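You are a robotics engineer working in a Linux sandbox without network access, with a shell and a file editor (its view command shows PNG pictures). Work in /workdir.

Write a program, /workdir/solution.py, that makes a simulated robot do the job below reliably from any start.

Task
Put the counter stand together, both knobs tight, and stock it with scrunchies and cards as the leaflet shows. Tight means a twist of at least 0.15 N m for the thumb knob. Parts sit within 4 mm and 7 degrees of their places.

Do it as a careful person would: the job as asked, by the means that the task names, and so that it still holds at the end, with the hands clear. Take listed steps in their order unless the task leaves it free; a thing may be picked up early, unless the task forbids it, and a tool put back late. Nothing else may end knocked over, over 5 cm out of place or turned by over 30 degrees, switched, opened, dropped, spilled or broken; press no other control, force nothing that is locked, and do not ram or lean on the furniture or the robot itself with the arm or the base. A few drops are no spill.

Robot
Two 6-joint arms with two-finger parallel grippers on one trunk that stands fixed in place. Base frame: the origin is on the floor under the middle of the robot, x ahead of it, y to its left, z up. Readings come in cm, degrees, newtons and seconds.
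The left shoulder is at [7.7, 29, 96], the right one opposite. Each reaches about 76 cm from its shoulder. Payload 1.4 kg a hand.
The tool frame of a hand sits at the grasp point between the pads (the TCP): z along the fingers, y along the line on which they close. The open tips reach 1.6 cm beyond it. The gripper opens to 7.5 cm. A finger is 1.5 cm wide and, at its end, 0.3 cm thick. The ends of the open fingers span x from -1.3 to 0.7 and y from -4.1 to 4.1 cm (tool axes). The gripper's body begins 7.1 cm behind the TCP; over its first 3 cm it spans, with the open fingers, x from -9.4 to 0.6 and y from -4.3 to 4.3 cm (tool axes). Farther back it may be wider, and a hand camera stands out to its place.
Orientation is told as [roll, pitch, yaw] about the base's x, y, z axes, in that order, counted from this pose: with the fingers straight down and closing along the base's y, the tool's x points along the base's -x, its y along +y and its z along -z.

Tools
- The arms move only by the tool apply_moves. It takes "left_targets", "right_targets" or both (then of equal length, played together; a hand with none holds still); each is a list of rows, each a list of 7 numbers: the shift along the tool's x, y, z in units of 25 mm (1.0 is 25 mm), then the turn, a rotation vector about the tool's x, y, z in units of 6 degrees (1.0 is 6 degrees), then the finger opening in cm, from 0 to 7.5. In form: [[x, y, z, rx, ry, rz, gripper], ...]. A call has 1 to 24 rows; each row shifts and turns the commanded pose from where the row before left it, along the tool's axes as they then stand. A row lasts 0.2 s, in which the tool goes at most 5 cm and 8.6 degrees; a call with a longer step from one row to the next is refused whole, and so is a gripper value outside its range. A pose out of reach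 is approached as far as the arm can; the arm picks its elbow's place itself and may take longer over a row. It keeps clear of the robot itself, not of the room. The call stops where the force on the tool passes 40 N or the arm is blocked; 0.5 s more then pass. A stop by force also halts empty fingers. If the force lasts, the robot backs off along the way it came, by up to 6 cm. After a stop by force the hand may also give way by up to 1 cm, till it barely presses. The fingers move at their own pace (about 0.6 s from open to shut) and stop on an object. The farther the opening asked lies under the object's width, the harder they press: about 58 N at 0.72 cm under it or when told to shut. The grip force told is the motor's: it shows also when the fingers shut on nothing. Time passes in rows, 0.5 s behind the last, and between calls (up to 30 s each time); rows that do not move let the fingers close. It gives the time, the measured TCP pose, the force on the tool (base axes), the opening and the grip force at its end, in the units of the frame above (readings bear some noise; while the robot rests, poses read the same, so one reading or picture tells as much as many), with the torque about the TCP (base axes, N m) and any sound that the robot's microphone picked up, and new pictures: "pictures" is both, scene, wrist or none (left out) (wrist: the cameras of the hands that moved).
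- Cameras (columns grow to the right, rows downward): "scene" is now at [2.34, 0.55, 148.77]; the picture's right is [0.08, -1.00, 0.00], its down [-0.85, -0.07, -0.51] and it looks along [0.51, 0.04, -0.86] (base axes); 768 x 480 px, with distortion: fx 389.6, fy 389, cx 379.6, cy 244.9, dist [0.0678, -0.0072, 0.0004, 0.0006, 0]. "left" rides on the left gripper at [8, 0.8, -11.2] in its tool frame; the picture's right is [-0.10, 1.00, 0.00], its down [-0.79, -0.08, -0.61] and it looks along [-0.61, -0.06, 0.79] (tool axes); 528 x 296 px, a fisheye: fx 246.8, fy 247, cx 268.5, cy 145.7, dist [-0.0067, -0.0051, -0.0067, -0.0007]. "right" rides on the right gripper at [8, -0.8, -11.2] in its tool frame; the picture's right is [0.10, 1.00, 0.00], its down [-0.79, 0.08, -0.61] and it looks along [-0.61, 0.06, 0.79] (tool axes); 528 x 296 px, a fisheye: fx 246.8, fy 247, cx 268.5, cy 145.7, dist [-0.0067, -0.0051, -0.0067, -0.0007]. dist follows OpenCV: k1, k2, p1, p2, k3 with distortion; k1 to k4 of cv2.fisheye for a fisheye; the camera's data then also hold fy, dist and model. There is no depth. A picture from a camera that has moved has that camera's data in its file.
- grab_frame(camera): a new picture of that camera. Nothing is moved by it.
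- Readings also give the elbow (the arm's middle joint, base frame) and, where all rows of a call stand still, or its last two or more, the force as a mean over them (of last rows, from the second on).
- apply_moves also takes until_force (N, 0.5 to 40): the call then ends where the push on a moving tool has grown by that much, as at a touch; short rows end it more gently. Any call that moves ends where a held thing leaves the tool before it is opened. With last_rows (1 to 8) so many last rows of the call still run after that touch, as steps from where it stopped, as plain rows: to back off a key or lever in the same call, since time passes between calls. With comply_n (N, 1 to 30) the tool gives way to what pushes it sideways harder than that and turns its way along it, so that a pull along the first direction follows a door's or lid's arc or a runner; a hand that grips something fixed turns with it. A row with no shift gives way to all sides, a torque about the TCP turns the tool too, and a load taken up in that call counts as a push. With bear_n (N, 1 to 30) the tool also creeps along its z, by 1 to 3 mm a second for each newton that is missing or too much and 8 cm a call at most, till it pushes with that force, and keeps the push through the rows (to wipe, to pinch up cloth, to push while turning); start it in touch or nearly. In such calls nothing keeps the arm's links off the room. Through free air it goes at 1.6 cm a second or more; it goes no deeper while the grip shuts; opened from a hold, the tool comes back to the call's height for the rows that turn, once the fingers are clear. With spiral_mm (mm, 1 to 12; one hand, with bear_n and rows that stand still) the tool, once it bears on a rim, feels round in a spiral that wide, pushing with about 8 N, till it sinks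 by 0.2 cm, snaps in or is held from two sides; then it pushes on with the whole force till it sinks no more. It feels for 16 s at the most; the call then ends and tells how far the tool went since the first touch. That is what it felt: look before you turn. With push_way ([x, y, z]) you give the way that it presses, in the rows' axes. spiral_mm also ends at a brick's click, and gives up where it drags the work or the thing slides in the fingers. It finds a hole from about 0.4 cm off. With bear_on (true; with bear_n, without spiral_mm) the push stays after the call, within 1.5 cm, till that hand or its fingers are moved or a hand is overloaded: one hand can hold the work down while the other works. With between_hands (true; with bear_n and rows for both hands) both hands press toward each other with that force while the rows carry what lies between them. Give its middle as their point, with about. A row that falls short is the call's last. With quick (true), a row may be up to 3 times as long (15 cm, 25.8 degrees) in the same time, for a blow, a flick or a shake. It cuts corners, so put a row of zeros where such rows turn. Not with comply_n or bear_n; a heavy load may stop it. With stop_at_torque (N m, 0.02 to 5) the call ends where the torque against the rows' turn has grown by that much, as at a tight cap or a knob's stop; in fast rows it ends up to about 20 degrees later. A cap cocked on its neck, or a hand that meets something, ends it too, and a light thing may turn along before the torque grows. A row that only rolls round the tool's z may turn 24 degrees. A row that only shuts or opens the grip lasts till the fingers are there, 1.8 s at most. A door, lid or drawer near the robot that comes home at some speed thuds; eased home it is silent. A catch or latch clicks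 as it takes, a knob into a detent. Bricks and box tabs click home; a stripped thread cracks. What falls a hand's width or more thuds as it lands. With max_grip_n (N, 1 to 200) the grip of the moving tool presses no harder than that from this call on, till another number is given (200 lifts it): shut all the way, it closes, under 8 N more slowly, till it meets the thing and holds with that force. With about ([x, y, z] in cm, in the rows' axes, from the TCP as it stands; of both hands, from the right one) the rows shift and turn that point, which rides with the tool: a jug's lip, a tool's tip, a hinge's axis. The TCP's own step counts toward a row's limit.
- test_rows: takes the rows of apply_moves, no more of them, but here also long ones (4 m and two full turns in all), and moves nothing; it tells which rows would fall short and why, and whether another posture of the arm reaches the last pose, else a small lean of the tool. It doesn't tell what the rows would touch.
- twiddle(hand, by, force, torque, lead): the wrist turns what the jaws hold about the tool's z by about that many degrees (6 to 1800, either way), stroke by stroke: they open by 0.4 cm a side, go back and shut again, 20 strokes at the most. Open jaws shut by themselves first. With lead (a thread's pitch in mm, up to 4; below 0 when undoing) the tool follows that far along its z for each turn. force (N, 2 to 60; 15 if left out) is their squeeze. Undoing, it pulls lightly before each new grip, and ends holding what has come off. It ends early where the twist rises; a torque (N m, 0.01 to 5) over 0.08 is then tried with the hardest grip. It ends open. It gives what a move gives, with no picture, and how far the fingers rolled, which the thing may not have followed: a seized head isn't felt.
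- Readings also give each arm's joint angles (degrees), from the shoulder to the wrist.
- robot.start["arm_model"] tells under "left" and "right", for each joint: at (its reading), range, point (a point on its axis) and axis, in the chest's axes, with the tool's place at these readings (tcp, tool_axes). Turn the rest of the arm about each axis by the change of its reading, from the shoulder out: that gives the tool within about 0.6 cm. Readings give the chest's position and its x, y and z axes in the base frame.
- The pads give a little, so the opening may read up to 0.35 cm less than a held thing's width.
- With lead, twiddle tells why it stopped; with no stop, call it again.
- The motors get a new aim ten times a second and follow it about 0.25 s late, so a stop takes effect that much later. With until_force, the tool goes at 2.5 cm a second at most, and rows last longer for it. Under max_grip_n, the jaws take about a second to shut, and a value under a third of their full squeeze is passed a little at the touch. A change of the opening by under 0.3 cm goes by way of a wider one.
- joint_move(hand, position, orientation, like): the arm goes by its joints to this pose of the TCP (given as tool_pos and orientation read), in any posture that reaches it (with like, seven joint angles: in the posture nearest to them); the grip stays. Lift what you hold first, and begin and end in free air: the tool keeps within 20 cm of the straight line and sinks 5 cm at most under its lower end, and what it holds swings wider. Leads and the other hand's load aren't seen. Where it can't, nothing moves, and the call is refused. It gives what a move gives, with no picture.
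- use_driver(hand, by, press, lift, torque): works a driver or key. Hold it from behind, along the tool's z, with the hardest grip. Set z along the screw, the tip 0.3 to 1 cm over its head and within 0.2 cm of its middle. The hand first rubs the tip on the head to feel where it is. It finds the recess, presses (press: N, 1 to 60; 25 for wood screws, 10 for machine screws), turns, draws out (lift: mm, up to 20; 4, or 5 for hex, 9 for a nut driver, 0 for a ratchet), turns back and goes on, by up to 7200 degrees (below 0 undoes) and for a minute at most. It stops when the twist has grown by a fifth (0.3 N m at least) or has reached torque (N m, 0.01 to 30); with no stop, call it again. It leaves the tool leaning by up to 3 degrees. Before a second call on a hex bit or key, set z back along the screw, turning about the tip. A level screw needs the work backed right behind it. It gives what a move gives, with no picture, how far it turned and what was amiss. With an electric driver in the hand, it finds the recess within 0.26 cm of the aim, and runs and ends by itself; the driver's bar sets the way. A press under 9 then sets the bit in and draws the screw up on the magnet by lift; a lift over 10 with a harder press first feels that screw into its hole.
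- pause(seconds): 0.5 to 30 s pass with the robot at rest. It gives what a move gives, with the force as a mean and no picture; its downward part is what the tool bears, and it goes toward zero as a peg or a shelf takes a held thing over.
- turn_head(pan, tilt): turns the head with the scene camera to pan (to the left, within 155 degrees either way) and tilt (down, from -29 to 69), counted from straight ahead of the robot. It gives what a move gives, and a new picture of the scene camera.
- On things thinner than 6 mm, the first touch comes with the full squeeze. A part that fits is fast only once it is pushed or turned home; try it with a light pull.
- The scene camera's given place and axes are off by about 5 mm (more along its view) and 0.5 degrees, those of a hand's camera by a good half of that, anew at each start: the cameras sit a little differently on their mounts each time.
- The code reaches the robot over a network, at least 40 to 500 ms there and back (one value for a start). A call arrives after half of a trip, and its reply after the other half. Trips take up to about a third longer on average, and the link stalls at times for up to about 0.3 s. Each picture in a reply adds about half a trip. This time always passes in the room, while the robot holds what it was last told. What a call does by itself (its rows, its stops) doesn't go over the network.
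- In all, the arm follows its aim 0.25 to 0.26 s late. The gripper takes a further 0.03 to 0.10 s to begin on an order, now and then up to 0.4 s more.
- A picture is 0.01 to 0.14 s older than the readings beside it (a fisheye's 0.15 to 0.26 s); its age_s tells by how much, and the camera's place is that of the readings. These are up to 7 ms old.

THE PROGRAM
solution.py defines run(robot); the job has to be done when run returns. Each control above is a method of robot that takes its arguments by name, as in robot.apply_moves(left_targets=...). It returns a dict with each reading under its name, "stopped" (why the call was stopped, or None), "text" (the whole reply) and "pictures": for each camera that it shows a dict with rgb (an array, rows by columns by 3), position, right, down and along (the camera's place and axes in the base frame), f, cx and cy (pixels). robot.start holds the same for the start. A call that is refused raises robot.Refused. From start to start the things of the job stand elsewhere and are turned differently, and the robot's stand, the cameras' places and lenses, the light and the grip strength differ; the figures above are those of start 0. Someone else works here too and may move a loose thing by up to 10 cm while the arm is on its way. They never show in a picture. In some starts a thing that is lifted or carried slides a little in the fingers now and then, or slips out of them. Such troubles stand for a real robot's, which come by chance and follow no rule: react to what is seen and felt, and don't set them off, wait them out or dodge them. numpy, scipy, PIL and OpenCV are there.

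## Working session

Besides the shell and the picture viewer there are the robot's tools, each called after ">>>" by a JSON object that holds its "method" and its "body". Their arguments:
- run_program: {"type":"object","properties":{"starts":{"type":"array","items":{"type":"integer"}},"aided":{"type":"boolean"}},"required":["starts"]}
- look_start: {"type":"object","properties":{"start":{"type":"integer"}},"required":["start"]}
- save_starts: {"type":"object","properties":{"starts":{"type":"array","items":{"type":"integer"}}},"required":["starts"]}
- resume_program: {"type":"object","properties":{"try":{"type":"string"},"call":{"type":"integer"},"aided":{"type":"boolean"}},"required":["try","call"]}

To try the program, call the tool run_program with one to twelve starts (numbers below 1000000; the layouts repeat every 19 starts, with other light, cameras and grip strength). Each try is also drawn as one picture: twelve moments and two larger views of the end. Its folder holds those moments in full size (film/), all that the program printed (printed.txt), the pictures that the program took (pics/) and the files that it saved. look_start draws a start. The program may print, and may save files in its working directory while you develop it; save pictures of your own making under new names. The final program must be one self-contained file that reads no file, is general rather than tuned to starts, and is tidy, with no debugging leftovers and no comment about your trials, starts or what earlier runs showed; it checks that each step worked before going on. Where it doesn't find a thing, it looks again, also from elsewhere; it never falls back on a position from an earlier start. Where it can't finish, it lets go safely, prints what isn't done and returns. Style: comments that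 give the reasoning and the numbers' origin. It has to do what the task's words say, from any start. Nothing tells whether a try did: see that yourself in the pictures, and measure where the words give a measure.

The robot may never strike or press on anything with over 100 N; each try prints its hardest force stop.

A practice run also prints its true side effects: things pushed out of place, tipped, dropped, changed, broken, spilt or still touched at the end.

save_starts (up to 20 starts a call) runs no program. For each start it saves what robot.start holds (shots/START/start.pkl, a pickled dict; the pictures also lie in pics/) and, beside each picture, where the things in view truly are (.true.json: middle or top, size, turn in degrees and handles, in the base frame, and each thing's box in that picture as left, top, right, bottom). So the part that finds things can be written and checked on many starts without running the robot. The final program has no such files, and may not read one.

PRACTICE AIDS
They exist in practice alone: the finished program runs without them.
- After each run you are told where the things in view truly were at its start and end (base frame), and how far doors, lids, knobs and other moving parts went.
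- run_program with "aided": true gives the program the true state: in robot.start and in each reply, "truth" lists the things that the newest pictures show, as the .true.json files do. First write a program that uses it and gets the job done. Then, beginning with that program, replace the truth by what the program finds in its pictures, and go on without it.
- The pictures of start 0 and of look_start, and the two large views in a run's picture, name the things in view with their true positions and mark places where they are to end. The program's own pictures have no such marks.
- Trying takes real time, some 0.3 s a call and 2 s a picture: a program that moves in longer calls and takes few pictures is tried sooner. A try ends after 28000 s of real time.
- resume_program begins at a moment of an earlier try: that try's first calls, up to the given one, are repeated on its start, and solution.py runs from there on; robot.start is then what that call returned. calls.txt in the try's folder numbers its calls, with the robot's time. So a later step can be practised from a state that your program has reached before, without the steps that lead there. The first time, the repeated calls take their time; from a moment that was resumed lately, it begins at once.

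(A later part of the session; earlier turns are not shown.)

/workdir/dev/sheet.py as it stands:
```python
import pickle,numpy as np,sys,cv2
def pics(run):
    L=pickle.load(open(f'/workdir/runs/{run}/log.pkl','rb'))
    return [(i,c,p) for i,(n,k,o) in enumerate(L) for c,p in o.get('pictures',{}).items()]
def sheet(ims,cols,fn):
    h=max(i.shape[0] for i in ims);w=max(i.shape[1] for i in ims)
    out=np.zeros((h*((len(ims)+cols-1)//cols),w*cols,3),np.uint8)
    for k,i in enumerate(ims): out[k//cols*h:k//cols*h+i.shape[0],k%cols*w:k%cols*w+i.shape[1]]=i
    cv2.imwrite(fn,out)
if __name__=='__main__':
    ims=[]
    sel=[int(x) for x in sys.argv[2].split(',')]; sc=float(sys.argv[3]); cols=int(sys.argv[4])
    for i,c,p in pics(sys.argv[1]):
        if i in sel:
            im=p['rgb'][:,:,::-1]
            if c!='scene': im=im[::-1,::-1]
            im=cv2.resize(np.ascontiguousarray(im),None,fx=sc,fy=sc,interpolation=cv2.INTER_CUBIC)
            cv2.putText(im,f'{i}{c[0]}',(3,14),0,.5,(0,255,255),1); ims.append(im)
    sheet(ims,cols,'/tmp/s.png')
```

```bash
cd /workdir/dev && cat p30_parts.py p40_world.py
```

```text
# ---------------------------------------------------------------- the kit
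# Sizes are measured on pictures of the parts. A part's origin is the middle of its
# underside as it stands in the finished stand, x to the back, y to the left, z up.

TABLE = 74.0
PLINTH_TOP, SOCKET_DEPTH = 2.6, 2.0
UPRIGHT_LENGTH, STUD_TIP, POST_LENGTH = 14.8, 17.2, 8.8
RAIL_TOP, RIDGE_TOP, SLOT_FLOOR = 1.6, 2.7, 1.7
HOOK_TIP, HOOK_HEIGHT = -6.6, 0.8
CARD_HEIGHT, CARD_HOLE = 8.5, 6.45
SQUARE_SOCKET, ROUND_SOCKET = (2.8, 11.5), (-1.8, 17.6)  # those on the left; the right ones mirror them

# From the leaflet: which hook takes which card, and the scrunchies on the left (1) and
# the right (-1) post from the bottom up.
HOOKS = {"red": 7.8, "orange": 2.6, "green": -2.6, "blue": -7.8}
STACKS = {1: ("purple", "pink", "white"), -1: ("teal", "yellow", "white")}

# The rack that the cards come in; they lean back 3 degrees in their slots.
CARD_SLOTS = [shift(x, y, 0.6) @ turn(EY, 3) for x in (-7.2, -0.6) for y in (-4.2, 4.2)]
HEADER_SLOT = shift(8.1, 0, 0.6) @ turn(EY, 3)


def rectangle(xs, ys, z=0.0):
    return [(xs[0], ys[0], z), (xs[1], ys[0], z), (xs[1], ys[1], z), (xs[0], ys[1], z)]


def plinth_shape(colour):
    shape = box(colour, (-5.5, 5.5), (-21, 21), (0, PLINTH_TOP))
    for side in (-1, 1):
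        shape += mark("dark", ring(1.15, PLINTH_TOP, 4) + (SQUARE_SOCKET[0], side * SQUARE_SOCKET[1], 0))
        shape += mark("dark", ring(0.81, PLINTH_TOP) + (ROUND_SOCKET[0], side * ROUND_SOCKET[1], 0))
    return shape


def upright_shape(colour):
    return (box(colour, (-0.77, 0.77), (-0.77, 0.77), (0, UPRIGHT_LENGTH))
            + turned("any", (0.28, UPRIGHT_LENGTH), (0.28, STUD_TIP)))


def rail_shape(colour):
    shape = box(colour, (-1.19, 1.19), (-13.08, 13.08), (0, RAIL_TOP))
    shape += box(colour, (-0.6, 0.6), (-7.3, 7.3), (1, RIDGE_TOP))
    for side in (-1, 1):
        shape += mark("dark", ring(0.35, RAIL_TOP, 12) + (0, side * SQUARE_SOCKET[1], 0))
    for label, y in HOOKS.items():
        shape += mark(label, rectangle((-1.25, -0.78), (y - 1.39, y + 1.39), RAIL_TOP))
        shape += box(None, (HOOK_TIP, -1.2), (y - 0.2, y + 0.2), (HOOK_HEIGHT - 0.2, HOOK_HEIGHT + 0.2))
    return shape


def card_shape(colour):
    print_on = shift(x=-0.1) @ turn(EY, -90)  # x of this frame runs up the card's front
    face = mark("any", ring(0.5) + (CARD_HOLE, 0, 0)) + mark("any", rectangle((0.3, 5.5), (-1.95, 1.95)))
    return box(colour, (-0.1, 0.1), (-2.2, 2.2), (0, CARD_HEIGHT)) + face.placed(print_on)


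def rest(tip_over=0, lift=0.0):
    """A way to lie on the table: tipped over backwards by so many degrees."""
    return shift(z=lift) @ turn(EY, tip_over)


# For each kind: its shape from its colour, and its ways to lie.
KINDS = {
    "plinth": (plinth_shape, [rest()]),
    "rack": (lambda colour: box(colour, (-10.38, 10.38), (-7.95, 7.95), (0, 1.8)), [rest()]),
    "rail": (rail_shape, [rest()]),
    "upright": (upright_shape, [rest(90, 0.8)]),
    "post": (lambda colour: turned(colour, (0.79, 0), (0.79, 8.25), (0.5, 8.7)), [rest(), rest(90, 0.8)]),
    "scrunchie": (lambda colour: turned(colour, (2.2, 0), (2.7, 0.45), (2.7, 0.95), (2.2, 1.4)), [rest()]),
    "knob": (lambda colour: turned(colour, (1.21, 0.1), (1.21, 1.8)), [rest(), rest(90, 1.2)]),
    "header": (lambda colour: box(colour, (-0.1, 0.1), (-7, 7), (0, 6)), [rest(90, 0.1)]),
    "card": (card_shape, [rest(90, 0.2)]),
}


# ---------------------------------------------------------------- what is where
# One Kalman filter holds the poses of all things together with the errors of the arms
# and cameras. Every outline that is fitted in any picture improves them all, so the
# arms calibrate themselves, and two cameras on one part give its pose in depth too.

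class Filter:
    def __init__(self):
        self.nodes = []
        self.doubt = np.zeros((240, 240))

    def enrol(self, node, doubt):
        """Gives a node six places in the state, and returns them."""
        slot = slice(6 * len(self.nodes), 6 * len(self.nodes) + 6)
        self.nodes.append((node, slot))
        self.doubt[slot, slot] = doubt
        return slot

    def observe(self, view, node, shape, cover, rough=0.0):
        """Fits the node's shape in the view and, if it is there, learns from that."""
        view.at, guess = view.camera.at, node.at
        rates = node.rates() - twist_map(inv(view.at) @ guess) @ view.camera.rates()
        # Blur and shading shift a whole outline by some tenths of a millimetre.
        size = norm(np.ptp(shape.corners(), axis=0))
        bias = 0.001 * norm(guess[:3, 3] - view.at[:3, 3]) + rough / 3
        doubt = rates @ self.doubt @ rates.T + spread(bias, 1.5 * bias / size / DEG)
        fit = Fit(view, shape, guess, doubt, cover, rough)
        away = twist_to(guess, fit.at)
        fit.surprise = away @ fit.stiffness @ away
        fit.good = fit.due > 5 and fit.match > 0.5 and fit.surprise < 30
        if fit.good:
            gain = self.doubt @ rates.T @ fit.stiffness
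            self.doubt -= gain @ (doubt - fit.doubt) @ gain.T
            self.doubt = (self.doubt + self.doubt.T) / 2
            for each, slot in self.nodes:
                each.nudge(gain[slot] @ away)
            view.at = view.camera.at
        return fit


class Node:
    """A frame of uncertain pose `local` on a parent frame, or in the room."""

    def __init__(self, belief, parent, local, doubt):
        self.belief, self.parent, self.local = belief, parent, local
        self.slot = belief.enrol(self, doubt)

    @property
    def at(self):
        return self.parent.at @ self.local if self.parent else self.local

    def rates(self):
        """The frame's twist for a unit change of each number of the state."""
        out = twist_map(self.local) @ self.parent.rates() if self.parent else np.zeros((6, len(self.belief.doubt)))
        out[:, self.slot] += np.eye(6)
        return out

    def nudge(self, twist):
        self.local = moved(self.local, twist)

    def loosen(self, doubt, keep=1.0):
        self.belief.doubt[self.slot] *= keep
        self.belief.doubt[:, self.slot] *= keep
        self.belief.doubt[self.slot, self.slot] += doubt

    def attach(self, parent, local, doubt):
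        self.parent, self.local = parent, local
        self.loosen(doubt, keep=0.0)


class Numbers:
    """Six plain unknowns of the filter."""

    def __init__(self, belief, values, deviations):
        self.values = np.array(values, float)
        self.slot = belief.enrol(self, np.diag(np.square(deviations)))

    def nudge(self, change):
        self.values += change


def level_spread(at, cm, degrees, up=0.02, tilt=0.1):
    """Covariance for a pose that may slide and turn on a level surface."""
    axes = twist_map(pose(axes=at[:3, :3]))
    return axes @ spread((cm, cm, up), (tilt, tilt, degrees)) @ axes.T


class Thing(Node):
    """A part. Its state is "lost", "loose" (on the table or in the rack), "held" or "home"."""

    def __init__(self, belief, kind, colour):
        super().__init__(belief, None, np.eye(4), spread(0, 0))
        self.kind, self.colour, self.state = kind, colour, "lost"
        self.shape, self.rests = KINDS[kind][0](colour), KINDS[kind][1]
        self.middle = self.shape.solids[0][1].min(0) + np.ptp(self.shape.solids[0][1], axis=0) / 2
        self.rough = 0.2 if kind == "scrunchie" else 0.0
        self.round = kind in ("post", "scrunchie", "knob")
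        skin = np.r_[self.shape.corners(), self.shape.pieces[:, 0]]
        self.skin = skin[np.unique(np.rint(skin / 1.5), axis=0, return_index=True)[1]]

    def __str__(self):
        return f"{self.colour} {self.kind}"

    @property
    def centre(self):
        return put(self.at, self.middle)

    def sliding(self, at, cm, degrees, up=0.02, tilt=0.1):
        """level_spread about the thing's middle; a round thing's spin does not matter."""
        back = twist_map(shift(*-self.middle))
        doubt = back @ level_spread(at, cm, degrees, up, tilt) @ back.T
        if self.round:
            doubt[5] = doubt[:, 5] = 0
        return doubt + spread(0, 0)


class Plan:
    """A view laid flat on the table, CELL cm to a cell, to search for things from scratch."""

    CELL = 0.4
    GRID = np.dstack(np.meshgrid(np.arange(12, 92, CELL), np.arange(-76, 86, CELL)))

    def __init__(self, view, cover):
        self.view, self.cover = view, cover
        self.unknown = view.hidden.copy()
        coarse = np.dstack(np.meshgrid(*(np.arange(0.5, n, 2) for n in view.hidden.shape[::-1])))
        eye = view.at[:3, 3]
        ground = view.on_level(coarse, TABLE + 0.3)
        covered = np.zeros(coarse.shape[:2], np.uint8)
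        rays = unit(ground - eye)
        for planes, corners in cover.solids:
            towards = unit(corners.mean(0) - eye)
            near = rays @ towards >= (unit(corners - eye) @ towards).min()
            covered[near] |= Shape(solids=[(planes, corners)]).entry(eye, ground[near]) < 1
        self.unknown |= cv2.dilate(cv2.resize(covered, self.unknown.shape[::-1]), disc(1))
        self.levels = {}

    def flat(self, image, height):
        if height not in self.levels:
            self.levels[height] = self.view.project(np.insert(self.GRID, 2, TABLE + height, 2))
        return sample(np.where(self.unknown, np.float32(0.35), image), self.levels[height])

    def candidates(self, thing, lying, count):
        """Poses at which the thing's footprint is of its colour and the rim round it is not."""
        corners = put(lying, thing.shape.solids[0][1])
        middle, top = put(lying, thing.middle) * (1, 1, 0), corners[:, 2].max()
        # What shows the colour at all heights of the thing is its footprint, free of parallax.
        image = self.view.colour(thing.colour)
        if thing.kind in ("rack", "card"):
            image = (image + 1 - self.view.colour("table")) / 2
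        heights = (0.4, 0.6) if thing.rough else (0.1, 0.5, 0.85)
        print_ = np.min([self.flat(image, round(top * part, 1)) for part in heights], 0)
        radius = int(norm((corners - middle)[:, :2]).max() / self.CELL) + 5
        yaws = [0] if thing.round and lying[2, 2] > 0.5 else range(-90, 90, 5)
        scores = []
        for yaw in yaws:
            outline = put(turn(EZ, yaw), corners - middle)[:, :2] / self.CELL + radius
            inner = np.zeros((2 * radius + 1,) * 2, np.float32)
            cv2.fillConvexPoly(inner, cv2.convexHull(np.rint(outline * 16).astype(np.int32)), 1, shift=4)
            rim = cv2.dilate(inner, disc(3)) - cv2.dilate(inner, disc(1))
            if thing.rough:  # a ring: its hole counts as rim
                cv2.circle(inner, (radius, radius), 3, 0, -1)
                cv2.circle(rim, (radius, radius), 2, 4, -1)
            inner = cv2.GaussianBlur(inner, (3, 3), 0) ** 4
            scores.append(cv2.filter2D(print_, -1, inner / inner.sum() - rim / rim.sum()))
        best = np.max(scores, 0)
        for _ in range(count):
            cell = np.unravel_index(best.argmax(), best.shape)
            if best[cell] < 0.33:
                return
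            yaw = yaws[np.argmax([score[cell] for score in scores])]
            for flip in (0,) if len(yaws) == 1 or thing.kind == "rack" else (0, 180):
                yield best[cell], shift(*self.GRID[cell], TABLE) @ turn(EZ, yaw + flip) @ shift(*-middle) @ lying
            best[norm(self.GRID - self.GRID[cell]) < 3] = 0

    def find(self, thing):
        """The best fit of the thing anywhere on the table, or None."""
        found = []
        for lying in thing.rests:
            for score, guess in self.candidates(thing, lying, 3):
                fit = Fit(self.view, thing.shape, guess, thing.sliding(guess, 0.5, 2), self.cover, thing.rough)
                if fit.match > 0.5 and fit.due > 5:
                    found.append((score + fit.match + 0.3 * end_evidence(self.view, thing, fit.at), fit))
        return max(found, key=lambda pair: pair[0])[1] if found else None


def end_evidence(view, thing, at):
    """How much the marks that tell a thing's ends apart speak for this pose, from 0 to 1."""
    def look(image, points):
        return sample(image, view.project(put(at, points))[None])[0]

    if thing.kind == "upright":  # the stud is darker than what lies beside it
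        light = look(view.light, [(0, y, z) for y in (0, -0.9, 0.9) for z in (15.9, 16.3, 16.7)])
        return np.clip((light[3:].mean() - light[:3].mean()) / 0.3, 0, 1)
    if thing.kind == "rail":
        return np.mean([look(view.colour(label), [(-1.1, y + dy, RAIL_TOP) for dy in (-0.6, 0, 0.6)]).max()
                        for label, y in HOOKS.items()])
    if thing.kind == "plinth":
        return look(view.colour("dark"), [(x, side * y, PLINTH_TOP) for x, y in (SQUARE_SOCKET, ROUND_SOCKET)
                                          for side in (-1, 1)]).mean()
    return 0.0


def largest_patch(mask):
    _, labels, stats, _ = cv2.connectedComponentsWithStats(mask.astype(np.uint8))
    return labels == 1 + stats[1:, 4].argmax() if len(stats) > 1 else labels > 0


def find_table(view):
    """The table top's lowest and highest x and y."""
    green = cv2.morphologyEx((view.colour("table") > 0.7).astype(np.uint8), cv2.MORPH_OPEN, disc(2))
    points = view.on_level(np.argwhere(largest_patch(green))[::3, ::-1], TABLE)[:, :2]
    return np.percentile(points, [0.3, 99.7], axis=0)


def find_leaflet(view, table):
    """A solid round the leaflet: the widest pale patch on the table, leaning back from its foot."""
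    plan = Plan(view, Shape())
    pale = (view.light > view.table_light - 0.1) & (norm(view.chroma - np.float32((0.21, 0.06))) < 0.11)
    pale = cv2.morphologyEx((plan.flat(pale.astype(np.float32), 0) > 0.5).astype(np.uint8), cv2.MORPH_CLOSE, disc(2))
    pale[((plan.GRID < table[0] + 2) | (plan.GRID > table[1] - 2)).any(2)] = 0
    points = plan.GRID[largest_patch(pale)]
    foot = cv2.convexHull(points[points[:, 0] < points[:, 0].min() + 12].astype(np.float32))[:, 0]
    foot = cv2.approxPolyDP(foot, 0.5, True)[:, 0]
    # It is 28 cm high and leans back by more than 12 cm.
    return solid(None, [(x + back, y, TABLE + up) for x, y in foot for back, up in ((0, 0), (12, 28), (20, 0))])
```

```bash
cd /workdir/dev && cat p50_arm.py
```

```text
# ---------------------------------------------------------------- the arms
# The chain of robot.start["arm_model"], brought to a posture with the upper arm upright
# and the rest level: each joint's place on the link before it, and its axis.
LINKS = (((0, 0, 0), 2), ((2, 0, 0), 1), ((0, 0, 26.4), 1), ((24.5, 0, 6), 1), ((7.4, 0, 0), 2), ((0, 0, 0), 0))
FLANGE = shift(16.63, 0, -4.4) @ turn(EY, 90)
LIMITS = np.array([[-120, -60, -88, -88, -88, -118], [120, 118, 76, 88, 88, 118]]) * DEG
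MASSES = ((1, 1.3, (0, 0, 13)), (2, 1.0, (12, 0, 5)), (3, 0.45, (6, 0, 4)), (5, 1.1, (6, 0, -0.3)))  # link, kg, where
FRICTION = np.array([0.18, 0.65, 0.55, 0.4, 0.4, 0.42]) * DEG  # how far each joint trails its command
WIDE = 7.5

# One finger with its pad in the plane y = 0, fitted to its outline in the hand cameras.
WAIST = [(0.4, 0, -0.37), (0.4, 0.66, -0.37), (-2.07, 0, -0.37), (-2.07, 0.4, -0.37)]
FINGER = [WAIST + [(0.4, 0, 1.55), (0.4, 0.3, 1.55), (-0.7, 0, 1.55), (-0.7, 0.1, 1.55)],
          WAIST + [(0.4, 0.3, -4.07), (0.4, 2.35, -4.07), (-4.55, 0.1, -4.07), (-4.55, 1.5, -4.07)]]
KNUCKLE = [(x, y, z) for x, z in ((0.6, -3.8), (-4.6, -3.8), (0.6, -7.2), (-9.4, -7.2), (-9.4, -5.8)) for y in (0, 2.9)]
FINGERS = {side: sum((solid("black", np.multiply(part, (1, side, 1))) for part in FINGER),
                     solid(None, np.multiply(KNUCKLE, (1, side, 1)))) for side in (-1, 1)}
PALM = (box(None, (-9.4, 0.8), (-4.6, 4.6), (-10, -5.9)) + box(None, (-7.6, -1.2), (-3.2, 3.2), (-20, -10))
        + box(None, (-1, 9.8), (-2, 2), (-13.3, -10.2)))
LIMBS = {1: box(None, (-4.5, 4.5), (-5, 5), (-11, 31)), 2: box(None, (-4, 28), (-4.5, 4.5), (0, 10)),
         3: box(None, (-3.5, 11), (-4.5, 4.5), (-3.5, 9))}
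DECK = box(None, (-8, 17.2), (-44, 44), (79.5, 84.6)) + box(None, (-6, 6), (-7, 7), (84, 155))

# The same as balls (x, y, z, radius), to keep the moving arm clear of things.
FINGER_BALLS = np.array([(-0.15, 0.15, 1.15, 0.42), (-0.15, 0.3, 0.2, 0.55), (-1.1, 0.25, 0.1, 0.5),
                         (-0.4, 0.65, -1.4, 0.8), (-2.1, 0.55, -1.5, 0.7), (-0.7, 1.2, -3.4, 1.2),
                         (-3.1, 1.0, -3.5, 1.1)] + [(x, 1.4, -6, 1.4) for x in (-0.7, -3.2, -5.7, -8.1)])
PALM_BALLS = np.array([(x, y, -8.3, 1.5) for x in (-0.7, -4.4, -8.1) for y in (-3, 0, 3)]
                      + [(-4.4, 0, -11.5, 3.2), (-4.4, 0, -16.6, 3.6), (8.3, -0.6, -11.7, 1.6),
                         (8.3, 0.6, -11.7, 1.6), (5, 0, -11.9, 1.3), (2, 0, -12, 1.3)])
LIMB_BALLS = {2: np.array([(0, 0, 0, 5.5), (8, 0, 6, 4), (16, 0, 6, 4), (24.5, 0, 6, 4.5)]),
              3: np.array([(7.4, 0, 5.5, 3.8), (3.5, 0, 3, 3.5)])}


class Trouble(Exception):
    """A step did not go as planned; whoever catches this looks again and starts it over."""


def tool_axes(yaw, tilt=0.0, roll=0.0):
    """Fingers down, then swung `tilt` away from the camera's side, which faces heading `yaw`."""
    return turn(EZ, yaw) @ turn(EY, 180 - tilt) @ turn(EZ, roll)


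def between(start, end, count):
    """Poses along a straight line, without the first."""
    twist = twist_to(start, end)
    return np.array([moved(start, twist * (i + 1) / count) for i in range(count)])


class Linkage:
    """An arm's kinematics and their errors: each joint has an offset and sags under its load."""

    def __init__(self, belief, sign):
        self.belief, self.base = belief, shift(6, 30 * sign, 96)
        self.offsets = Numbers(belief, np.zeros(6), np.array([0.6, 0.9, 0.9, 2, 1.6, 1.6]) * DEG)
        self.sag = Numbers(belief, np.array([0, 0, 0, 0.5, 0.2, 0]) * DEG,
                           np.array([0.01, 0.06, 0.1, 0.5, 0.4, 0.01]) * DEG)
        self.read = np.zeros(6)

    def frames(self, joints):
        """Poses of the six links and the tool, for one posture or an array of them."""
        out, at = [], self.base
        for (offset, axis), value in zip(LINKS, np.moveaxis(joints, -1, 0)):
            step = np.tile(pose(offset), np.shape(value) + (1, 1))
            a, b = (axis + 1) % 3, (axis + 2) % 3
            step[..., a, a] = step[..., b, b] = np.cos(value)
            step[..., b, a], step[..., a, b] = np.sin(value), -np.sin(value)
            at = at @ step
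            out.append(at)
        return out + [at @ FLANGE]

    def solve(self, tools):
        """Joint angles for tool poses, elbow up; NaN where out of reach."""
        wrist = inv(self.base) @ tools @ inv(FLANGE)
        x, y, z = np.moveaxis(wrist[..., :3, 3], -1, 0)
        swing = np.arctan2(y, x)
        cos, sin = np.cos(swing)[..., None], np.sin(swing)[..., None]
        outward, sideways = cos * wrist[..., 0, :] + sin * wrist[..., 1, :], cos * wrist[..., 1, :] - sin * wrist[..., 0, :]
        pitch = np.arctan2(-wrist[..., 2, 0], outward[..., 0])
        out, up = np.hypot(x, y) - 2 - 7.4 * np.cos(pitch), z + 7.4 * np.sin(pitch)
        upper, fore, span = 26.4, np.hypot(24.5, 6), np.hypot(out, up)
        span = np.where((span > 8) & (span < upper + fore - 0.35), span, np.nan)
        shoulder = np.arctan2(out, up) - np.arccos((upper ** 2 + span ** 2 - fore ** 2) / (2 * upper * span))
        slope = np.arctan2(upper * np.cos(shoulder) - up, out - upper * np.sin(shoulder)) + np.arctan2(6, 24.5)
        return np.stack([swing, shoulder, slope - shoulder, pitch - slope, np.arcsin(np.clip(sideways[..., 0], -1, 1)),
                         np.arctan2(-sideways[..., 2], sideways[..., 1])], -1)

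    def loads(self, joints):
        """Gravity's torque on each joint, N m."""
        frames = self.frames(joints)
        out = np.zeros(np.shape(joints))
        for link, mass, where in MASSES:
            place = frames[link] @ np.r_[where, 1]
            for j in range(1, link + 1):
                lever, axis = place - frames[j][..., 3], frames[j][..., LINKS[j][1]]
                out[..., j] += 0.098 * mass * (lever[..., 0] * axis[..., 1] - lever[..., 1] * axis[..., 0])
        return out

    def error(self, joints):
        return self.offsets.values + self.sag.values * self.loads(joints)

    @property
    def at(self):
        return self.frames(self.read + self.error(self.read))[-1]

    def rates(self):
        frames = self.frames(self.read + self.error(self.read))
        motion = np.transpose([twist_map(inv(frame) @ frames[-1])[:, 3 + axis] for frame, (_, axis) in zip(frames, LINKS)])
        out = np.zeros((6, len(self.belief.doubt)))
        out[:, self.offsets.slot], out[:, self.sag.slot] = motion, motion * self.loads(self.read)
        return out


class Arm:
    """Moves one hand. Poses are where the fingers truly are; joints are as the motors read them."""

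    def __init__(self, rig, side):
        self.rig, self.side, self.sign = rig, side, 1 if side == "left" else -1
        self.linkage = Linkage(rig.belief, self.sign)
        self.mount = Node(rig.belief, self.linkage, np.eye(4), spread(0.4, 0.4))
        self.tool = Node(rig.belief, self.mount, np.eye(4), self.PLAY)
        self.load = None
        self.note(rig.robot.start)
        self.aim, self.opening = self.reading, self.width
        self.goal, self.lead = self.linkage.read, np.zeros(6)
        self.aim_known = False
        self.camera = Node(rig.belief, self.tool, inv(self.reading) @ rig.picture(side).at, spread(0.28, 0.28))

    PLAY = spread(0.07, 0.18)  # what the calibration leaves unexplained from posture to posture

    def note(self, reply):
        """Takes in the readings of a reply."""
        if self.side + "_tool_pos" not in reply:
            return
        axes = Rotation.from_euler("xyz", reply[self.side + "_orientation"], degrees=True).as_matrix()
        self.reading = pose(reply[self.side + "_tool_pos"], axes) @ tool_axes(0)
        self.width = reply[self.side + "_gripper_width"]
        self.force = np.array(reply.get(self.side + "_mean force", reply[self.side + "_contact_force"]))
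        self.torque = np.array(reply[self.side + "_ft_torque"])
        told = np.delete(reply[self.side + "_joint angles"], 2) - np.array([0, 0, 90, 0, 90, 0])
        told = told * [-self.sign, 1, 1, 1, self.sign, -self.sign] * DEG
        finer = self.linkage.solve(self.reading)  # the pose is told with more digits than the joints
        read = finer if abs(finer - told).max() < 0.5 * DEG else told
        keep = np.exp(-abs(read - self.linkage.read).sum() / (30 * DEG))
        self.linkage.read = read
        self.tool.local = moved(np.eye(4), keep * twist_to(np.eye(4), self.tool.local))
        self.tool.loosen((1 - keep ** 2) * self.PLAY, keep)

    @property
    def at(self):
        return self.tool.at

    def joints_for(self, tools):
        joints = self.linkage.solve(tools @ inv(self.mount.local @ self.tool.local))
        return joints - self.linkage.error(joints)

    def leeway(self, joints):
        """Degrees to the nearest joint limit; negative if out of reach."""
        return np.nan_to_num(np.minimum(joints - LIMITS[0], LIMITS[1] - joints).min(-1) / DEG, nan=-99)

    def fingers(self):
        return sum((FINGERS[side].placed(shift(y=side * self.width / 2)) for side in (-1, 1)), PALM)

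    def body(self):
        frames = self.linkage.frames(self.linkage.read)
        return sum((limb.bulk(frames[link]) for link, limb in LIMBS.items()), self.fingers().bulk(self.at))

    def clearance(self, joints, obstacles, opening, load=None):
        """The least gap of hand, forearm and the points of a load, for each of some postures."""
        frames = self.linkage.frames(joints + self.linkage.error(joints))
        hand = [PALM_BALLS] + [(FINGER_BALLS + (0, opening / 2, 0, 0)) * (1, side, 1, 1) for side in (-1, 1)]
        if load is not None:
            hand.append(np.c_[load, np.zeros(len(load))])
        groups = [(frames[-1] @ self.mount.local, np.concatenate(hand))]
        groups += [(frames[link], balls) for link, balls in LIMB_BALLS.items()]
        points = np.concatenate([balls[:, :3] @ at[:, :3, :3].transpose(0, 2, 1) + at[:, None, :3, 3]
                                 for at, balls in groups], 1).reshape(-1, 3)
        gaps = np.minimum(obstacles.near(points, 8).gap(points), points[:, 2] - TABLE)
        gaps = np.minimum(gaps, np.maximum(norm(points[:, :2] - self.linkage.base[:2, 3]) - 8, points[:, 2] - 102))
        return (gaps.reshape(len(joints), -1) - np.concatenate([balls[:, 3] for _, balls in groups])).min(1)

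    def send(self, aims, **options):
        """Plays commanded poses as rows. Returns the last reply."""
        rows = []
        for aim in aims:
            twist = twist_to(self.aim, aim)
            count = int(max(norm(twist[:3]) / 4.8, norm(twist[3:]) / (8.3 * DEG))) + 1
            for step in between(self.aim, aim, count):
                twist, self.aim = twist_to(self.aim, step), step
                rows.append([*(twist[:3] / 2.5).round(5).tolist(), *(twist[3:] / (6 * DEG)).round(5).tolist(),
                             float(self.opening)])
        for first in range(0, len(rows), 24):
            reply = self.rig.call("apply_moves", **{self.side + "_targets": rows[first:first + 24]}, **options)
            cut_short = reply["stopped"] or "out of reach" in reply["text"]
            if cut_short or "bear_n" in options or "comply_n" in options:
                # The robot has moved its command itself; the reading is the best guess of it.
                self.aim, self.aim_known = self.reading, False
                self.goal, self.lead = self.linkage.read, np.zeros(6)
            if cut_short:
                break
        return reply

    def follow(self, postures, **options):
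        """Goes through postures, leading each joint by the friction that holds it back."""
        aims = []
        for joints in postures:
            self.lead = np.clip(self.lead + 3 * (joints - self.goal), -FRICTION, FRICTION)
            self.goal = joints
            aims.append(self.linkage.frames(np.clip(joints + self.lead, LIMITS[0] + 0.01, LIMITS[1] - 0.01))[-1])
        return self.send(aims, **options)

    def line(self, target, step=1.2, **options):
        """Moves the tool straight to a pose, `step` cm a row."""
        twist = twist_to(self.at, target)
        count = int(max(norm(twist[:3]), norm(twist[3:]) / (4 * DEG)) / step) + 1
        postures = self.joints_for(between(self.at, target, count))
        if self.leeway(postures).min() < -1:
            raise Trouble(f"the {self.side} arm does not reach")
        # Whatever keeps the joints off their goal now will mostly still do so nearby.
        return self.follow(postures + np.clip(self.goal - self.linkage.read, -1.2 * DEG, 1.2 * DEG), **options)

    def settle(self, target, within=0.08, about=np.zeros(3), tries=4):
        """Repeats small moves until a point in the tool's axes is where the target has it."""
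        for _ in range(tries):
            if norm(put(self.at, about) - put(target, about)) < within and norm(twist_to(self.at, target)[3:]) < 0.12 * within:
                break
            self.line(target)

    def grip(self, opening, **options):
        self.opening = opening
        return self.send([self.aim], **options)

    def take_aim(self):
        """Rows are steps from a command that is never told; a joint move sets it outright."""
        if not self.aim_known:
            angles = Rotation.from_matrix((self.reading @ inv(tool_axes(0)))[:3, :3]).as_euler("xyz", degrees=True)
            aim, goal = self.reading, self.linkage.read
            try:
                reply = self.rig.call("joint_move", hand=self.side, position=aim[:3, 3].tolist(), orientation=angles.tolist())
            except self.rig.robot.Refused:
                return
            self.aim, self.goal, self.lead, self.aim_known = aim, goal, np.zeros(6), not reply["stopped"]

    def carried(self):
        return put(self.load.local, self.load.skin) if self.load else None

    def route(self, goal, obstacles):
        """Corner postures of a free way: straight if possible, else arched, else by chance."""
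        start, load, opening = self.linkage.read, self.carried(), max(self.width, self.opening)
        ends = np.minimum(self.clearance(np.array([start, goal]), obstacles, opening, load) - 0.15, 1.8)
        tools = self.linkage.frames(np.array([start, goal]))[-1]

        def free(a, b):
            joints = np.linspace(a, b, int(abs(b - a) @ (50, 50, 40, 25, 20, 12) / 2) + 2)
            # 1.8 cm of room, or near either end as much as there is
            need = np.min([ends[i] + abs(joints - end).sum(1) * 4 for i, end in enumerate((start, goal))], 0)
            return (self.clearance(joints, obstacles, opening, load) >= np.minimum(need, 1.8)).all()

        if free(start, goal):
            return [goal]
        random = np.random.default_rng(1)
        trees = [[start]], [[goal]]
        for attempt in range(400):
            end = attempt % 2
            if attempt < 80:
                jog = random.normal(size=3) * (attempt // 8) * (0.6, 0.6, 0) + (0, 0, 3 + attempt % 8 * 2.5)
                corner, way = self.linkage.solve(pose(jog) @ tools[end]), trees[end][0]
            else:
                way = trees[end][random.integers(len(trees[end]))]
                corner = way[-1] + random.normal(size=6) * 20 * DEG
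            corner = np.clip(corner, LIMITS[0] + 3 * DEG, LIMITS[1] - 3 * DEG)
            if np.isnan(corner).any() or not free(way[-1], corner):
                continue
            trees[end].append(way + [corner])
            for other in sorted(trees[1 - end], key=lambda other: len(other) + abs(other[-1] - corner).sum())[:3]:
                if free(corner, other[-1]):
                    corners = way + [corner] + other[::-1]
                    return (corners[::-1] if end else corners)[1:]
        raise Trouble(f"no free way for the {self.side} arm")

    def travel(self, target):
        """Goes to a pose round whatever is in the way."""
        goal = self.joints_for(target)
        if self.leeway(goal) < 0:
            raise Trouble(f"the {self.side} arm does not reach")
        self.take_aim()
        postures = [self.linkage.read]
        for corner in self.route(goal, self.rig.obstacles(self)):
            fine = np.linspace(postures[-1], corner, 13)
            tools = self.linkage.frames(fine)[-1]
            steps = np.array([twist_to(a, b) for a, b in zip(tools, tools[1:])])
            rows = int(12 * max(norm(steps[:, :3]).max() / 4, norm(steps[:, 3:]).max() / (7.6 * DEG))) + 1
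            postures += list(np.linspace(postures[-1], corner, rows + 1)[1:])
        # A half-length last row keeps the arm from overshooting.
        reply = self.follow(postures[1:-1] + [0.25 * postures[-2] + 0.75 * goal, goal])
        if reply["stopped"] or norm(self.at[:3, 3] - target[:3, 3]) > 2.5:
            raise Trouble(f"the {self.side} arm stopped on its way: {reply['stopped']}")
```

```bash
cd /workdir/dev && cat p60_rig.py lab.py probe_base.py; cat /tmp/a.py
```

```text
# ---------------------------------------------------------------- looking round

class Rig:
    """The robot, the things, and what is known of them."""

    def __init__(self, robot):
        self.robot, self.belief, self.arms = robot, Filter(), []
        self.left, self.right = self.arms = [Arm(self, side) for side in ("left", "right")]
        self.head = Node(self.belief, None, np.eye(4), spread(0, 0))
        kit = [("plinth", "wood"), ("rack", "wood"), ("header", "pink")] + [("card", colour) for colour in HOOKS]
        kit += [("rail", "white")] + [("upright", "white")] * 2
        kit += [("scrunchie", colour) for stack in STACKS.values() for colour in stack]
        kit += [("knob", "pink")] * 2 + [("post", "wood")] * 2
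        self.things = [Thing(self.belief, *entry) for entry in kit]
        self.plinth, self.rack = self.things[:2]
        self.table, self.leaflet = None, Shape()

    def call(self, name, **arguments):
        reply = getattr(self.robot, name)(**arguments)
        for arm in self.arms:
            arm.note(reply)
        return reply

    def picture(self, camera):
        return View(self.call("grab_frame", camera=camera)["pictures"][camera])

    def all(self, kind, state=None):
        return [thing for thing in self.things if thing.kind == kind and state in (None, thing.state)]

    def other(self, arm):
        return self.right if arm is self.left else self.left

    def solids(self, but=()):
        """Everything in the room except the arms."""
        return sum((thing.shape.bulk(thing.at) for thing in self.things if thing.state != "lost" and thing not in but),
                   DECK + self.leaflet)

    def obstacles(self, arm, but=()):
        return self.solids([arm.load, *but]) + self.other(arm).body()

    def cover(self, thing):
        return self.solids([thing]) + self.left.body() + self.right.body()

    def view(self, arm=None):
        """A new picture from a hand's camera, or from the head's."""
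        view = self.picture(arm.side if arm else "scene")
        view.camera = arm.camera if arm else self.head
        view.at = view.camera.at
        return view

    def observe(self, view, thing):
        return self.belief.observe(view, thing, thing.shape, self.cover(thing), thing.rough)

    def register(self, view, but=()):
        """Pins the camera down on the large things in the picture."""
        for thing in self.things:
            if thing.kind in ("plinth", "rack", "rail", "upright") and thing.state in ("loose", "home") and thing not in but:
                self.observe(view, thing)

    def turn_head(self, pan, tilt):
        view = View(self.call("turn_head", pan=pan, tilt=tilt)["pictures"]["scene"])
        self.head.attach(None, view.at, spread((0.5, 0.5, 0.7), 0.5))
        view.camera = self.head
        return view

    def park(self, arm):
        """Out to the side, where the arm hides nothing on the table."""
        target = shift(8, 62 * arm.sign, 100) @ tool_axes(45 * arm.sign, 20)
        if norm(arm.at[:3, 3] - target[:3, 3]) > 3:
            arm.travel(target)

    def locate(self, view, thing):
        """Searches a whole picture for a lost thing."""
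        cover = self.cover(thing)
        if thing.kind in ("card", "header") and self.rack.state != "lost":
            for slot in CARD_SLOTS if thing.kind == "card" else [HEADER_SLOT]:
                top = [(0, y, 2 * thing.middle[2] - down) for y in (-1.6, -1, 1, 1.6) for down in (0.5, 1.5, 2.5)]
                if sample(view.colour(thing.colour), view.project(put(self.rack.at @ slot, top))[None]).mean() > 0.45:
                    thing.attach(self.rack, slot, spread((0.1, 0.1, 0.03), (0.3, 2, 0.5)))
                    thing.state = "loose"
                    self.observe(view, thing)
                    return
        fit = Plan(view, cover).find(thing)
        if fit:
            thing.attach(None, fit.at, thing.sliding(fit.at, 1.0, 2))
            if self.observe(view, thing).good:
                thing.state = "loose"

    def survey(self, view):
        """Checks in a picture from the head that each loose thing is still there; seeks the others."""
        if self.table is None:
            self.table = find_table(view)
            self.leaflet = find_leaflet(view, self.table)
        for thing in self.things:
            if thing.state == "loose":
                fit = self.observe(view, thing)
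                if fit.due > 5 and not fit.good:
                    thing.state = "lost"
        for thing in self.things:
            if thing.state == "lost":
                self.locate(view, thing)

    def calibrate(self, arm):
        """Looks at the fingers and the plinth from postures that differ in every joint."""
        for yaw, tilt, roll, aside, opening in ((0, 15, 0, 8, 7.5), (-20, 40, -45, 6, 4), (-80, 10, 0, 2, 7.5),
                                                (-50, 35, 40, 6, 7.5)):
            for nearer in range(0, 30, 4):
                target = (pose(self.plinth.centre + (-8 - nearer, aside * arm.sign, 0))
                          @ tool_axes(yaw * arm.sign, tilt, roll * arm.sign) @ shift(9, 0, -18))
                joints = arm.joints_for(target[None])
                if arm.leeway(joints)[0] > 5 and arm.clearance(joints, self.obstacles(arm), WIDE)[0] > 3:
                    arm.opening = opening
                    arm.travel(target)
                    view = self.view(arm)
                    self.belief.observe(view, arm.tool, arm.fingers(), Shape())
                    self.register(view)
                    break


import sys,pickle,glob,json,time
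sys.path.insert(0,'/workdir/dev')
from sheet import sheet
for f in sorted(glob.glob('/workdir/dev/p[0-9][0-9]_*.py')): exec(compile(open(f).read(),f,'exec'))
np.set_printoptions(precision=2,suppress=True,linewidth=200)
def draw(view,items,sc=1.0,label='',crop=None):
    im=cv2.resize(view.rgb[:,:,::-1].astype(np.uint8),None,fx=sc,fy=sc,interpolation=cv2.INTER_CUBIC)
    for shape,at,col in items:
        o=Outline(view,shape,at,Shape())
        for p in o.pixels:
            x,y=np.rint((p+.5)*sc-.5).astype(int); im[y:y+1+(sc>2),x:x+1+(sc>2)]=col
    if crop is not None:
        (x,y),w,h=crop; im=cv2.getRectSubPix(im,(int(w*sc),int(h*sc)),(float(x*sc),float(y*sc)))
    if view.fisheye: im=im[::-1,::-1]
    im=np.ascontiguousarray(im); cv2.putText(im,label,(3,14),0,.5,(0,255,255),1)
    return im
def true_pose(t):
    n=t['name'];c=np.array(t['centre'])
    if 'upright' in n: return pose(c)@turn(EZ,t['yaw']+180)@turn(EY,90)@shift(z=-8.6)
    return shift(c[0],c[1],t['foot_top_z'][0])@turn(EZ,t['yaw']+90)
def rect(v,T,xs,ys,ppc,label=''):
    """picture of the plane z=0 of frame T; x to the right, y up; grid ticks each cm"""
    X,Y=np.meshgrid(np.arange(xs[0],xs[1],1/ppc),np.arange(ys[1],ys[0],-1/ppc))
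    im=cv2.remap(v.rgb,v.project(put(T,np.dstack([X,Y,0*X]))).astype(np.float32),None,cv2.INTER_CUBIC).clip(0,255).astype(np.uint8)[:,:,::-1].copy()
    for x in range(int(np.ceil(xs[0])),int(xs[1])+1):
        for y in range(int(np.ceil(ys[0])),int(ys[1])+1):
            cv2.circle(im,(int(round((x-xs[0])*ppc)),int(round((ys[1]-y)*ppc))),2 if x%5==0 and y%5==0 else 1,(0,0,255) if x==0 or y==0 else (255,0,0),-1)
    cv2.putText(im,label,(3,14),0,.5,(0,255,255),1)
    return im
import numpy as np, cv2, pickle, time, os
from scipy.spatial.transform import Rotation as Rot
R0=np.diag([-1.,1,-1])
def rv(v): return Rot.from_rotvec(v).as_matrix()
def logr(R): return Rot.from_matrix(R).as_rotvec()
def rpy(o): return Rot.from_euler('xyz',o,degrees=True).as_matrix()@R0
def to_rpy(R): return Rot.from_matrix(R@R0.T).as_euler('xyz',degrees=True)
class Rec:
    def __init__(s,robot): s.r=robot; s.log=[('start',{},robot.start)]; s.last=robot.start; s.Refused=robot.Refused; s.start=robot.start
    def __getattr__(s,n):
        def f(**k):
            t=time.time(); o=getattr(s.r,n)(**k); o['real']=time.time()-t
            s.log.append((n,k,o))
            if 'left_tool_pos' in o: s.last=o
            return o
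        return f
    def save(s): pickle.dump(s.log,open('log.pkl','wb'))
def pose(o,h): return np.array(o[h+'_tool_pos']),rpy(o[h+'_orientation'])
def rows(p0,Ra,p1,Rb,g,step=2.5,turn=7):
    w=logr(Ra.T@Rb); n=max(1,int(np.ceil(max(np.linalg.norm(p1-p0)/step,np.degrees(np.linalg.norm(w))/turn))))
    out=[]
    for i in range(n):
        R=Ra@rv(w*i/n)
        out.append([*map(float,R.T@(p1-p0)/n/2.5),*map(float,np.degrees(w)/n/6),g])
    return out
def Rx(a): c,s=np.cos(a),np.sin(a); return np.array([[1,0,0],[0,c,-s],[0,s,c]])
def Ry(a): c,s=np.cos(a),np.sin(a); return np.array([[c,0,s],[0,1,0],[-s,0,c]])
def Rz(a): c,s=np.cos(a),np.sin(a); return np.array([[c,-s,0],[s,c,0],[0,0,1]])
SG={'left':1,'right':-1}
TZ=np.array([[0,0,1.],[0,1,0],[-1,0,0]])
def canon(h,j):
    s=-SG[h]; return np.radians([s*j[0],j[1],j[3]-90,j[4],-s*(j[5]-90),s*j[6]])
def fk(h,q):
    R=Rz(q[0]); p=np.array([6,30*SG[h],96.])+R@[2,0,0]
    R=R@Ry(q[1]); p=p+R@[0,0,26.4]
    R=R@Ry(q[2]); p=p+R@[24.5,0,6]
    R=R@Ry(q[3]); p=p+R@[7.4,0,0]
    R=R@Rz(q[4])@Rx(q[5])
    return p+R@[16.63,0,-4.4],R@TZ
LO=np.radians([-140,-88,-88,-88,-88,-118]);HI=np.radians([140,118,85,88,88,118])
def ik(h,p,Rt):
    R=Rt@TZ.T; w=p-R@[16.63,0,-4.4]-[6,30*SG[h],96]
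    q0=np.arctan2(w[1],w[0]); M=Rz(-q0)@R
    c=np.arctan2(-M[2,0],M[0,0]); q4=np.arcsin(np.clip(M[1,0],-1,1)); q5=np.arctan2(-M[1,2],M[1,1])
    r=np.hypot(w[0],w[1])-2-7.4*np.cos(c); z=w[2]+7.4*np.sin(c)
    L=np.hypot(24.5,6); d=np.hypot(r,z)
    if d>26.4+L-0.3: return None
    q1=np.arctan2(r,z)-np.arccos((26.4**2+d*d-L*L)/(2*26.4*d))
    b=np.arctan2(-(z-26.4*np.cos(q1)),r-26.4*np.sin(q1))+np.arctan2(6,24.5)
    q=np.array([q0,q1,b-q1,c-b,q4,q5])
    if (q<LO+.02).any() or (q>HI-.02).any(): return None
    return q
def tool(yaw,tilt,roll=0): return Rz(np.radians(yaw))@Ry(-np.radians(tilt))@R0@Rz(np.radians(roll))
class Mover:
    def __init__(s,r,h): s.r=r;s.h=h;s.p,s.R=pose(r.last,h);s.g=7.5
    def go(s,ways,**k):
        rw=[]
        for p,R in ways:
            p=np.array(p,float); rw+=rows(s.p,s.R,p,R,s.g,4,8); s.p,s.R=p,R
        while rw:
            o=s.r.apply_moves(**{s.h+'_targets':rw[:24]},**(k if len(rw)<=24 else {})); rw=rw[24:]
            if o['stopped']: print('STOP',o['stopped']); s.p,s.R=pose(o,s.h); break
        p,R=pose(o,s.h); o['cmd']=(s.p,s.R)
        print(s.h,o['t'],np.round(p-s.p,2),np.round(np.degrees(logr(R@s.R.T)),2),round(o['real'],1))
        return o
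exec(open('/workdir/dev/lab.py').read())
class Fake:
    Refused=Exception
    def __init__(s,start,pics): s.start=start; s.p=pics
    def grab_frame(s,camera): return {'pictures':s.p}
    def turn_head(s,**k): return {'pictures':s.p}
ims=[]
for run in ('003_start5','003_start8','003_start13','004_start2','004_start4','004_start18'):
    L=pickle.load(open(f'/workdir/runs/{run}/log.pkl','rb')); t0=time.time()
    r=Rig(Fake(L[3][2],{**L[0][2]['pictures'],**L[3][2]['pictures']}))
    v=r.turn_head(0,0); r.survey(v)
    print(run,round(time.time()-t0,1),r.table.ravel(),[str(t) for t in r.things if t.state=='lost'])
    rk=r.rack.at
    print('  ',' '.join(f"{t.kind[:3]}{min((np.array(u['centre'])-t.centre for u in L[0][2]['truth']),key=norm).round(1)[:2]}" for t in r.things if t.state!='lost' and t.kind!='knob'))
    ims.append(draw(v,[(t.shape,t.at,(255,0,0)) for t in r.things if t.state!='lost']+[(solid('any',r.leaflet.corners()),np.eye(4),(0,0,255))],1.5,crop=((384,215),520,280)))
sheet(ims,2,'/tmp/s.png')
```

```bash
cd /workdir/dev && cp /tmp/a.py t_survey.py; cat sheet.py; python3 t_survey.py; ls /workdir/runs; cat /workdir/solution.py | tail -60
```

```text
import pickle,numpy as np,sys,cv2
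def pics(run):
    L=pickle.load(open(f'/workdir/runs/{run}/log.pkl','rb'))
    return [(i,c,p) for i,(n,k,o) in enumerate(L) for c,p in o.get('pictures',{}).items()]
def sheet(ims,cols,fn):
    h=max(i.shape[0] for i in ims);w=max(i.shape[1] for i in ims)
    out=np.zeros((h*((len(ims)+cols-1)//cols),w*cols,3),np.uint8)
    for k,i in enumerate(ims): out[k//cols*h:k//cols*h+i.shape[0],k%cols*w:k%cols*w+i.shape[1]]=i
    cv2.imwrite(fn,out)
if __name__=='__main__':
    ims=[]
    sel=[int(x) for x in sys.argv[2].split(',')]; sc=float(sys.argv[3]); cols=int(sys.argv[4])
    for i,c,p in pics(sys.argv[1]):
        if i in sel:
            im=p['rgb'][:,:,::-1]
            if c!='scene': im=im[::-1,::-1]
            im=cv2.resize(np.ascontiguousarray(im),None,fx=sc,fy=sc,interpolation=cv2.INTER_CUBIC)
            cv2.putText(im,f'{i}{c[0]}',(3,14),0,.5,(0,255,255),1); ims.append(im)
    sheet(ims,cols,'/tmp/s.png')
003_start5 4.2 [ 20.86 -61.51  91.24  71.14] ['white rail']
   pli[-0.9  0.3] rac[-2.5 -3.4] hea[-1.3  0.8] car[-1.4  0.7] car[-1.3  0.7] car[-1.3  0.7] car[-1.3  0.7] upr[-0.9 -0.9] upr[-0.9 -1. ] scr[-0.9 -0. ] scr[-0.7  0.3] scr[-9.5  0.5] scr[-0.5  0.2] scr[-0.6  0.2] scr[-0.7  0.2] pos[-0.5  0.3] pos[-0.5  0.3]
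003_start8 4.1 [ 19.22 -64.67  88.18  66.21] ['wood post']
   pli[ 1.1 -0.8] rac[0.8 3.9] hea[ 0.3 -0.4] car[ 0.4 -0.3] car[ 0.4 -0.2] car[ 0.4 -0.2] car[ 0.4 -0.3] rai[-1.8 -0.5] upr[ 1.  -1.8] upr[ 1.2 -1.8] scr[ 1.4 -1. ] scr[ 1.2 -0.7] scr[-9.2 -5.1] scr[ 1.4 -0.8] scr[ 1.4 -1. ] scr[ 1.3 -0.9] pos[ 1.2 -0.7]
003_start13 5.7 [ 24.33 -60.19  93.63  70.75] ['wood rack', 'pink header', 'red card', 'orange card', 'green card', 'blue card']
   pli[0.6 0.1] rai[-1.9 -0.9] upr[ 0.4 -1.3] upr[ 0.6 -1.4] scr[ 0.1 -0.2] scr[ 0.1 -0.2] scr[-10.6   3.3] scr[-0.1 -0.4] scr[-0.1 -0.2] scr[ 0.1 -0. ] pos[ 0.4 -0.1] pos[2.  3.6]
004_start2 4.8 [ 30.71 -60.74  99.84  69.96] ['red card', 'green card', 'blue card', 'wood post']
   pli[-0.8  0.2] rac[-2.1 -3.4] hea[-1.7  0.8] car[-1.9  0.8] rai[-3.4  0.3] upr[-1.1 -0.9] upr[-0.4 -0.8] scr[-0.8  0.2] scr[-0.7  0.3] scr[10.6  0. ] scr[-0.7  0.1] scr[-0.9  0.1] scr[-0.9  0.1] pos[-3.8 -1. ]
004_start4 5.1 [ 19.38 -61.31  88.46  69.87] ['red card', 'green card', 'blue card']
   pli[0.7 0. ] rac[-1.4  3.8] hea[0.3 0.1] car[ 0.3 -0.1] rai[-1.5  1.4] upr[ 0.1 -1.4] upr[ 0.3 -1.4] scr[0.2 0.1] scr[ 0.3 -0.1] scr[ 0.3 -0.2] scr[ 0.2 -0.4] scr[ 0.4 -0. ] scr[-12.4  -0.3] pos[ 0.5 -0.2] pos[ 0.6 -0.1]
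004_start18 5.5 [ 25.15 -64.32  94.07  66.04] ['pink header', 'red card', 'orange card', 'green card', 'blue card']
   pli[-0.5 -0.9] rac[-2.4  3.2] rai[-3.2 -0.8] upr[-0.9 -2. ] upr[-0.9 -1.9] scr[-0.3 -1.1] scr[-0.6 -1.3] scr[-14.   -0.8] scr[-0.4 -0.9] scr[ 0.4 -0.7] scr[-0.6 -1.2] pos[-0.5 -0.8] pos[-0.9 -1. ]
002_start7
003_start13
003_start5
003_start8
004_start11
004_start18
004_start2
004_start4
    if d>26.4+L-0.3: return None
    q1=np.arctan2(r,z)-np.arccos((26.4**2+d*d-L*L)/(2*26.4*d))
    b=np.arctan2(-(z-26.4*np.cos(q1)),r-26.4*np.sin(q1))+np.arctan2(6,24.5)
    q=np.array([q0,q1,b-q1,c-b,q4,q5])
    if (q<LO+.02).any() or (q>HI-.02).any(): return None
    return q
def tool(yaw,tilt,roll=0): return Rz(np.radians(yaw))@Ry(-np.radians(tilt))@R0@Rz(np.radians(roll))
class Mover:
    def __init__(s,r,h): s.r=r;s.h=h;s.p,s.R=pose(r.last,h);s.g=7.5
    def go(s,ways,**k):
        rw=[]
        for p,R in ways:
            p=np.array(p,float); rw+=rows(s.p,s.R,p,R,s.g,4,8); s.p,s.R=p,R
        while rw:
            o=s.r.apply_moves(**{s.h+'_targets':rw[:24]},**(k if len(rw)<=24 else {})); rw=rw[24:]
            if o['stopped']: print('STOP',o['stopped']); s.p,s.R=pose(o,s.h); break
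        p,R=pose(o,s.h); o['cmd']=(s.p,s.R)
        print(s.h,o['t'],np.round(p-s.p,2),np.round(np.degrees(logr(R@s.R.T)),2),round(o['real'],1))
        return o
PTS=np.array([[0,4,1.6],[0,-4,1.6],[9.5,0,-11],[8,0,-13],[8,0,-9.5],[-9.4,6,-7],[-9.4,-6,-7],[.6,6,-6],[.6,-6,-6],[-9,0,-20]])
def ok(h,q,xm):
    p,R=fk(h,q); P=PTS@R.T+p
    return P[:,2].min()>85.5 and P[:,0].max()<xm and not ((P[:,0]<20)&(P[:,2]<94)).any()
def run(robot):
    r=Rec(robot); rng=np.random.default_rng(int(robot.start['left_tool_pos'][0]*100))
    pl=np.array([t for t in robot.start['truth'] if 'plinth' in t['name']][0]['centre'])
    def send(h,aim,path,**k):
        rw=[]
        for p,R in path:
            rw.append([*map(float,aim[1].T@(p-aim[0])/2.5),*map(float,np.degrees(logr(aim[1].T@R))/6),7.5]); aim=(p,R)
        while rw:
            o=r.apply_moves(**{h+'_targets':rw[:24]},**(k if len(rw)<=24 else {})); rw=rw[24:]
            if o['stopped'] or 'out of reach' in o['text']: print(o['text'][:200]); raise StopIteration
        o['cmd']=aim; o['path']=path
        return aim
    try:
        for h in SG: r.joint_move(hand=h,position=[22,50*SG[h],96],orientation=[0,-10,0])
        r.turn_head(pan=0,tilt=55)
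        for h in SG:
            home=aim=(np.array([22,50*SG[h],96.]),rpy([0,-10,0])); q=ik(h,*aim); n=0
            while n<22:
                R=tool(rng.uniform(-100,40)*SG[h],rng.uniform(-15,50),rng.normal()*25)
                p=pl+[rng.uniform(-18,0),rng.uniform(-12,18)*SG[h],0]-rng.uniform(12,25)*R@[-.45,0,.89]
                q1=ik(h,p,R)
                if q1 is None or np.isnan(q1).any() or not all(ok(h,q+(q1-q)*s,pl[0]+8) for s in np.linspace(.1,1,10)): continue
                for m in range(2,60):
                    path=[fk(h,q+(q1-q)*s) for s in np.linspace(0,1,m)]
                    if all(np.linalg.norm(a[0]-b[0])<4.5 and np.linalg.norm(logr(a[1].T@b[1]))<.14 for a,b in zip(path,path[1:])): break
                aim=send(h,aim,path[1:]+path[-1:],pictures='wrist'); q=q1; n+=1
                if n%6==0:
                    for j in range(7):
                        p2,R2=p+rng.normal(size=3)*.25,R@rv(rng.normal(size=3)*.007)
                        if ik(h,p2,R2) is not None:
                            q=ik(h,p2,R2)
                            d=np.radians([1,1,-1,1,1,1.])
                            path=[(p2,R2)] if n!=12 else [fk(h,q+d*a) for a in (.8,-.7,.6,-.5,.4,-.3,0)]
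                            aim=send(h,aim,path)
            r.joint_move(hand=h,position=[22,50*SG[h],96],orientation=[0,-10,0])
    except StopIteration: pass
    finally: r.save()
```

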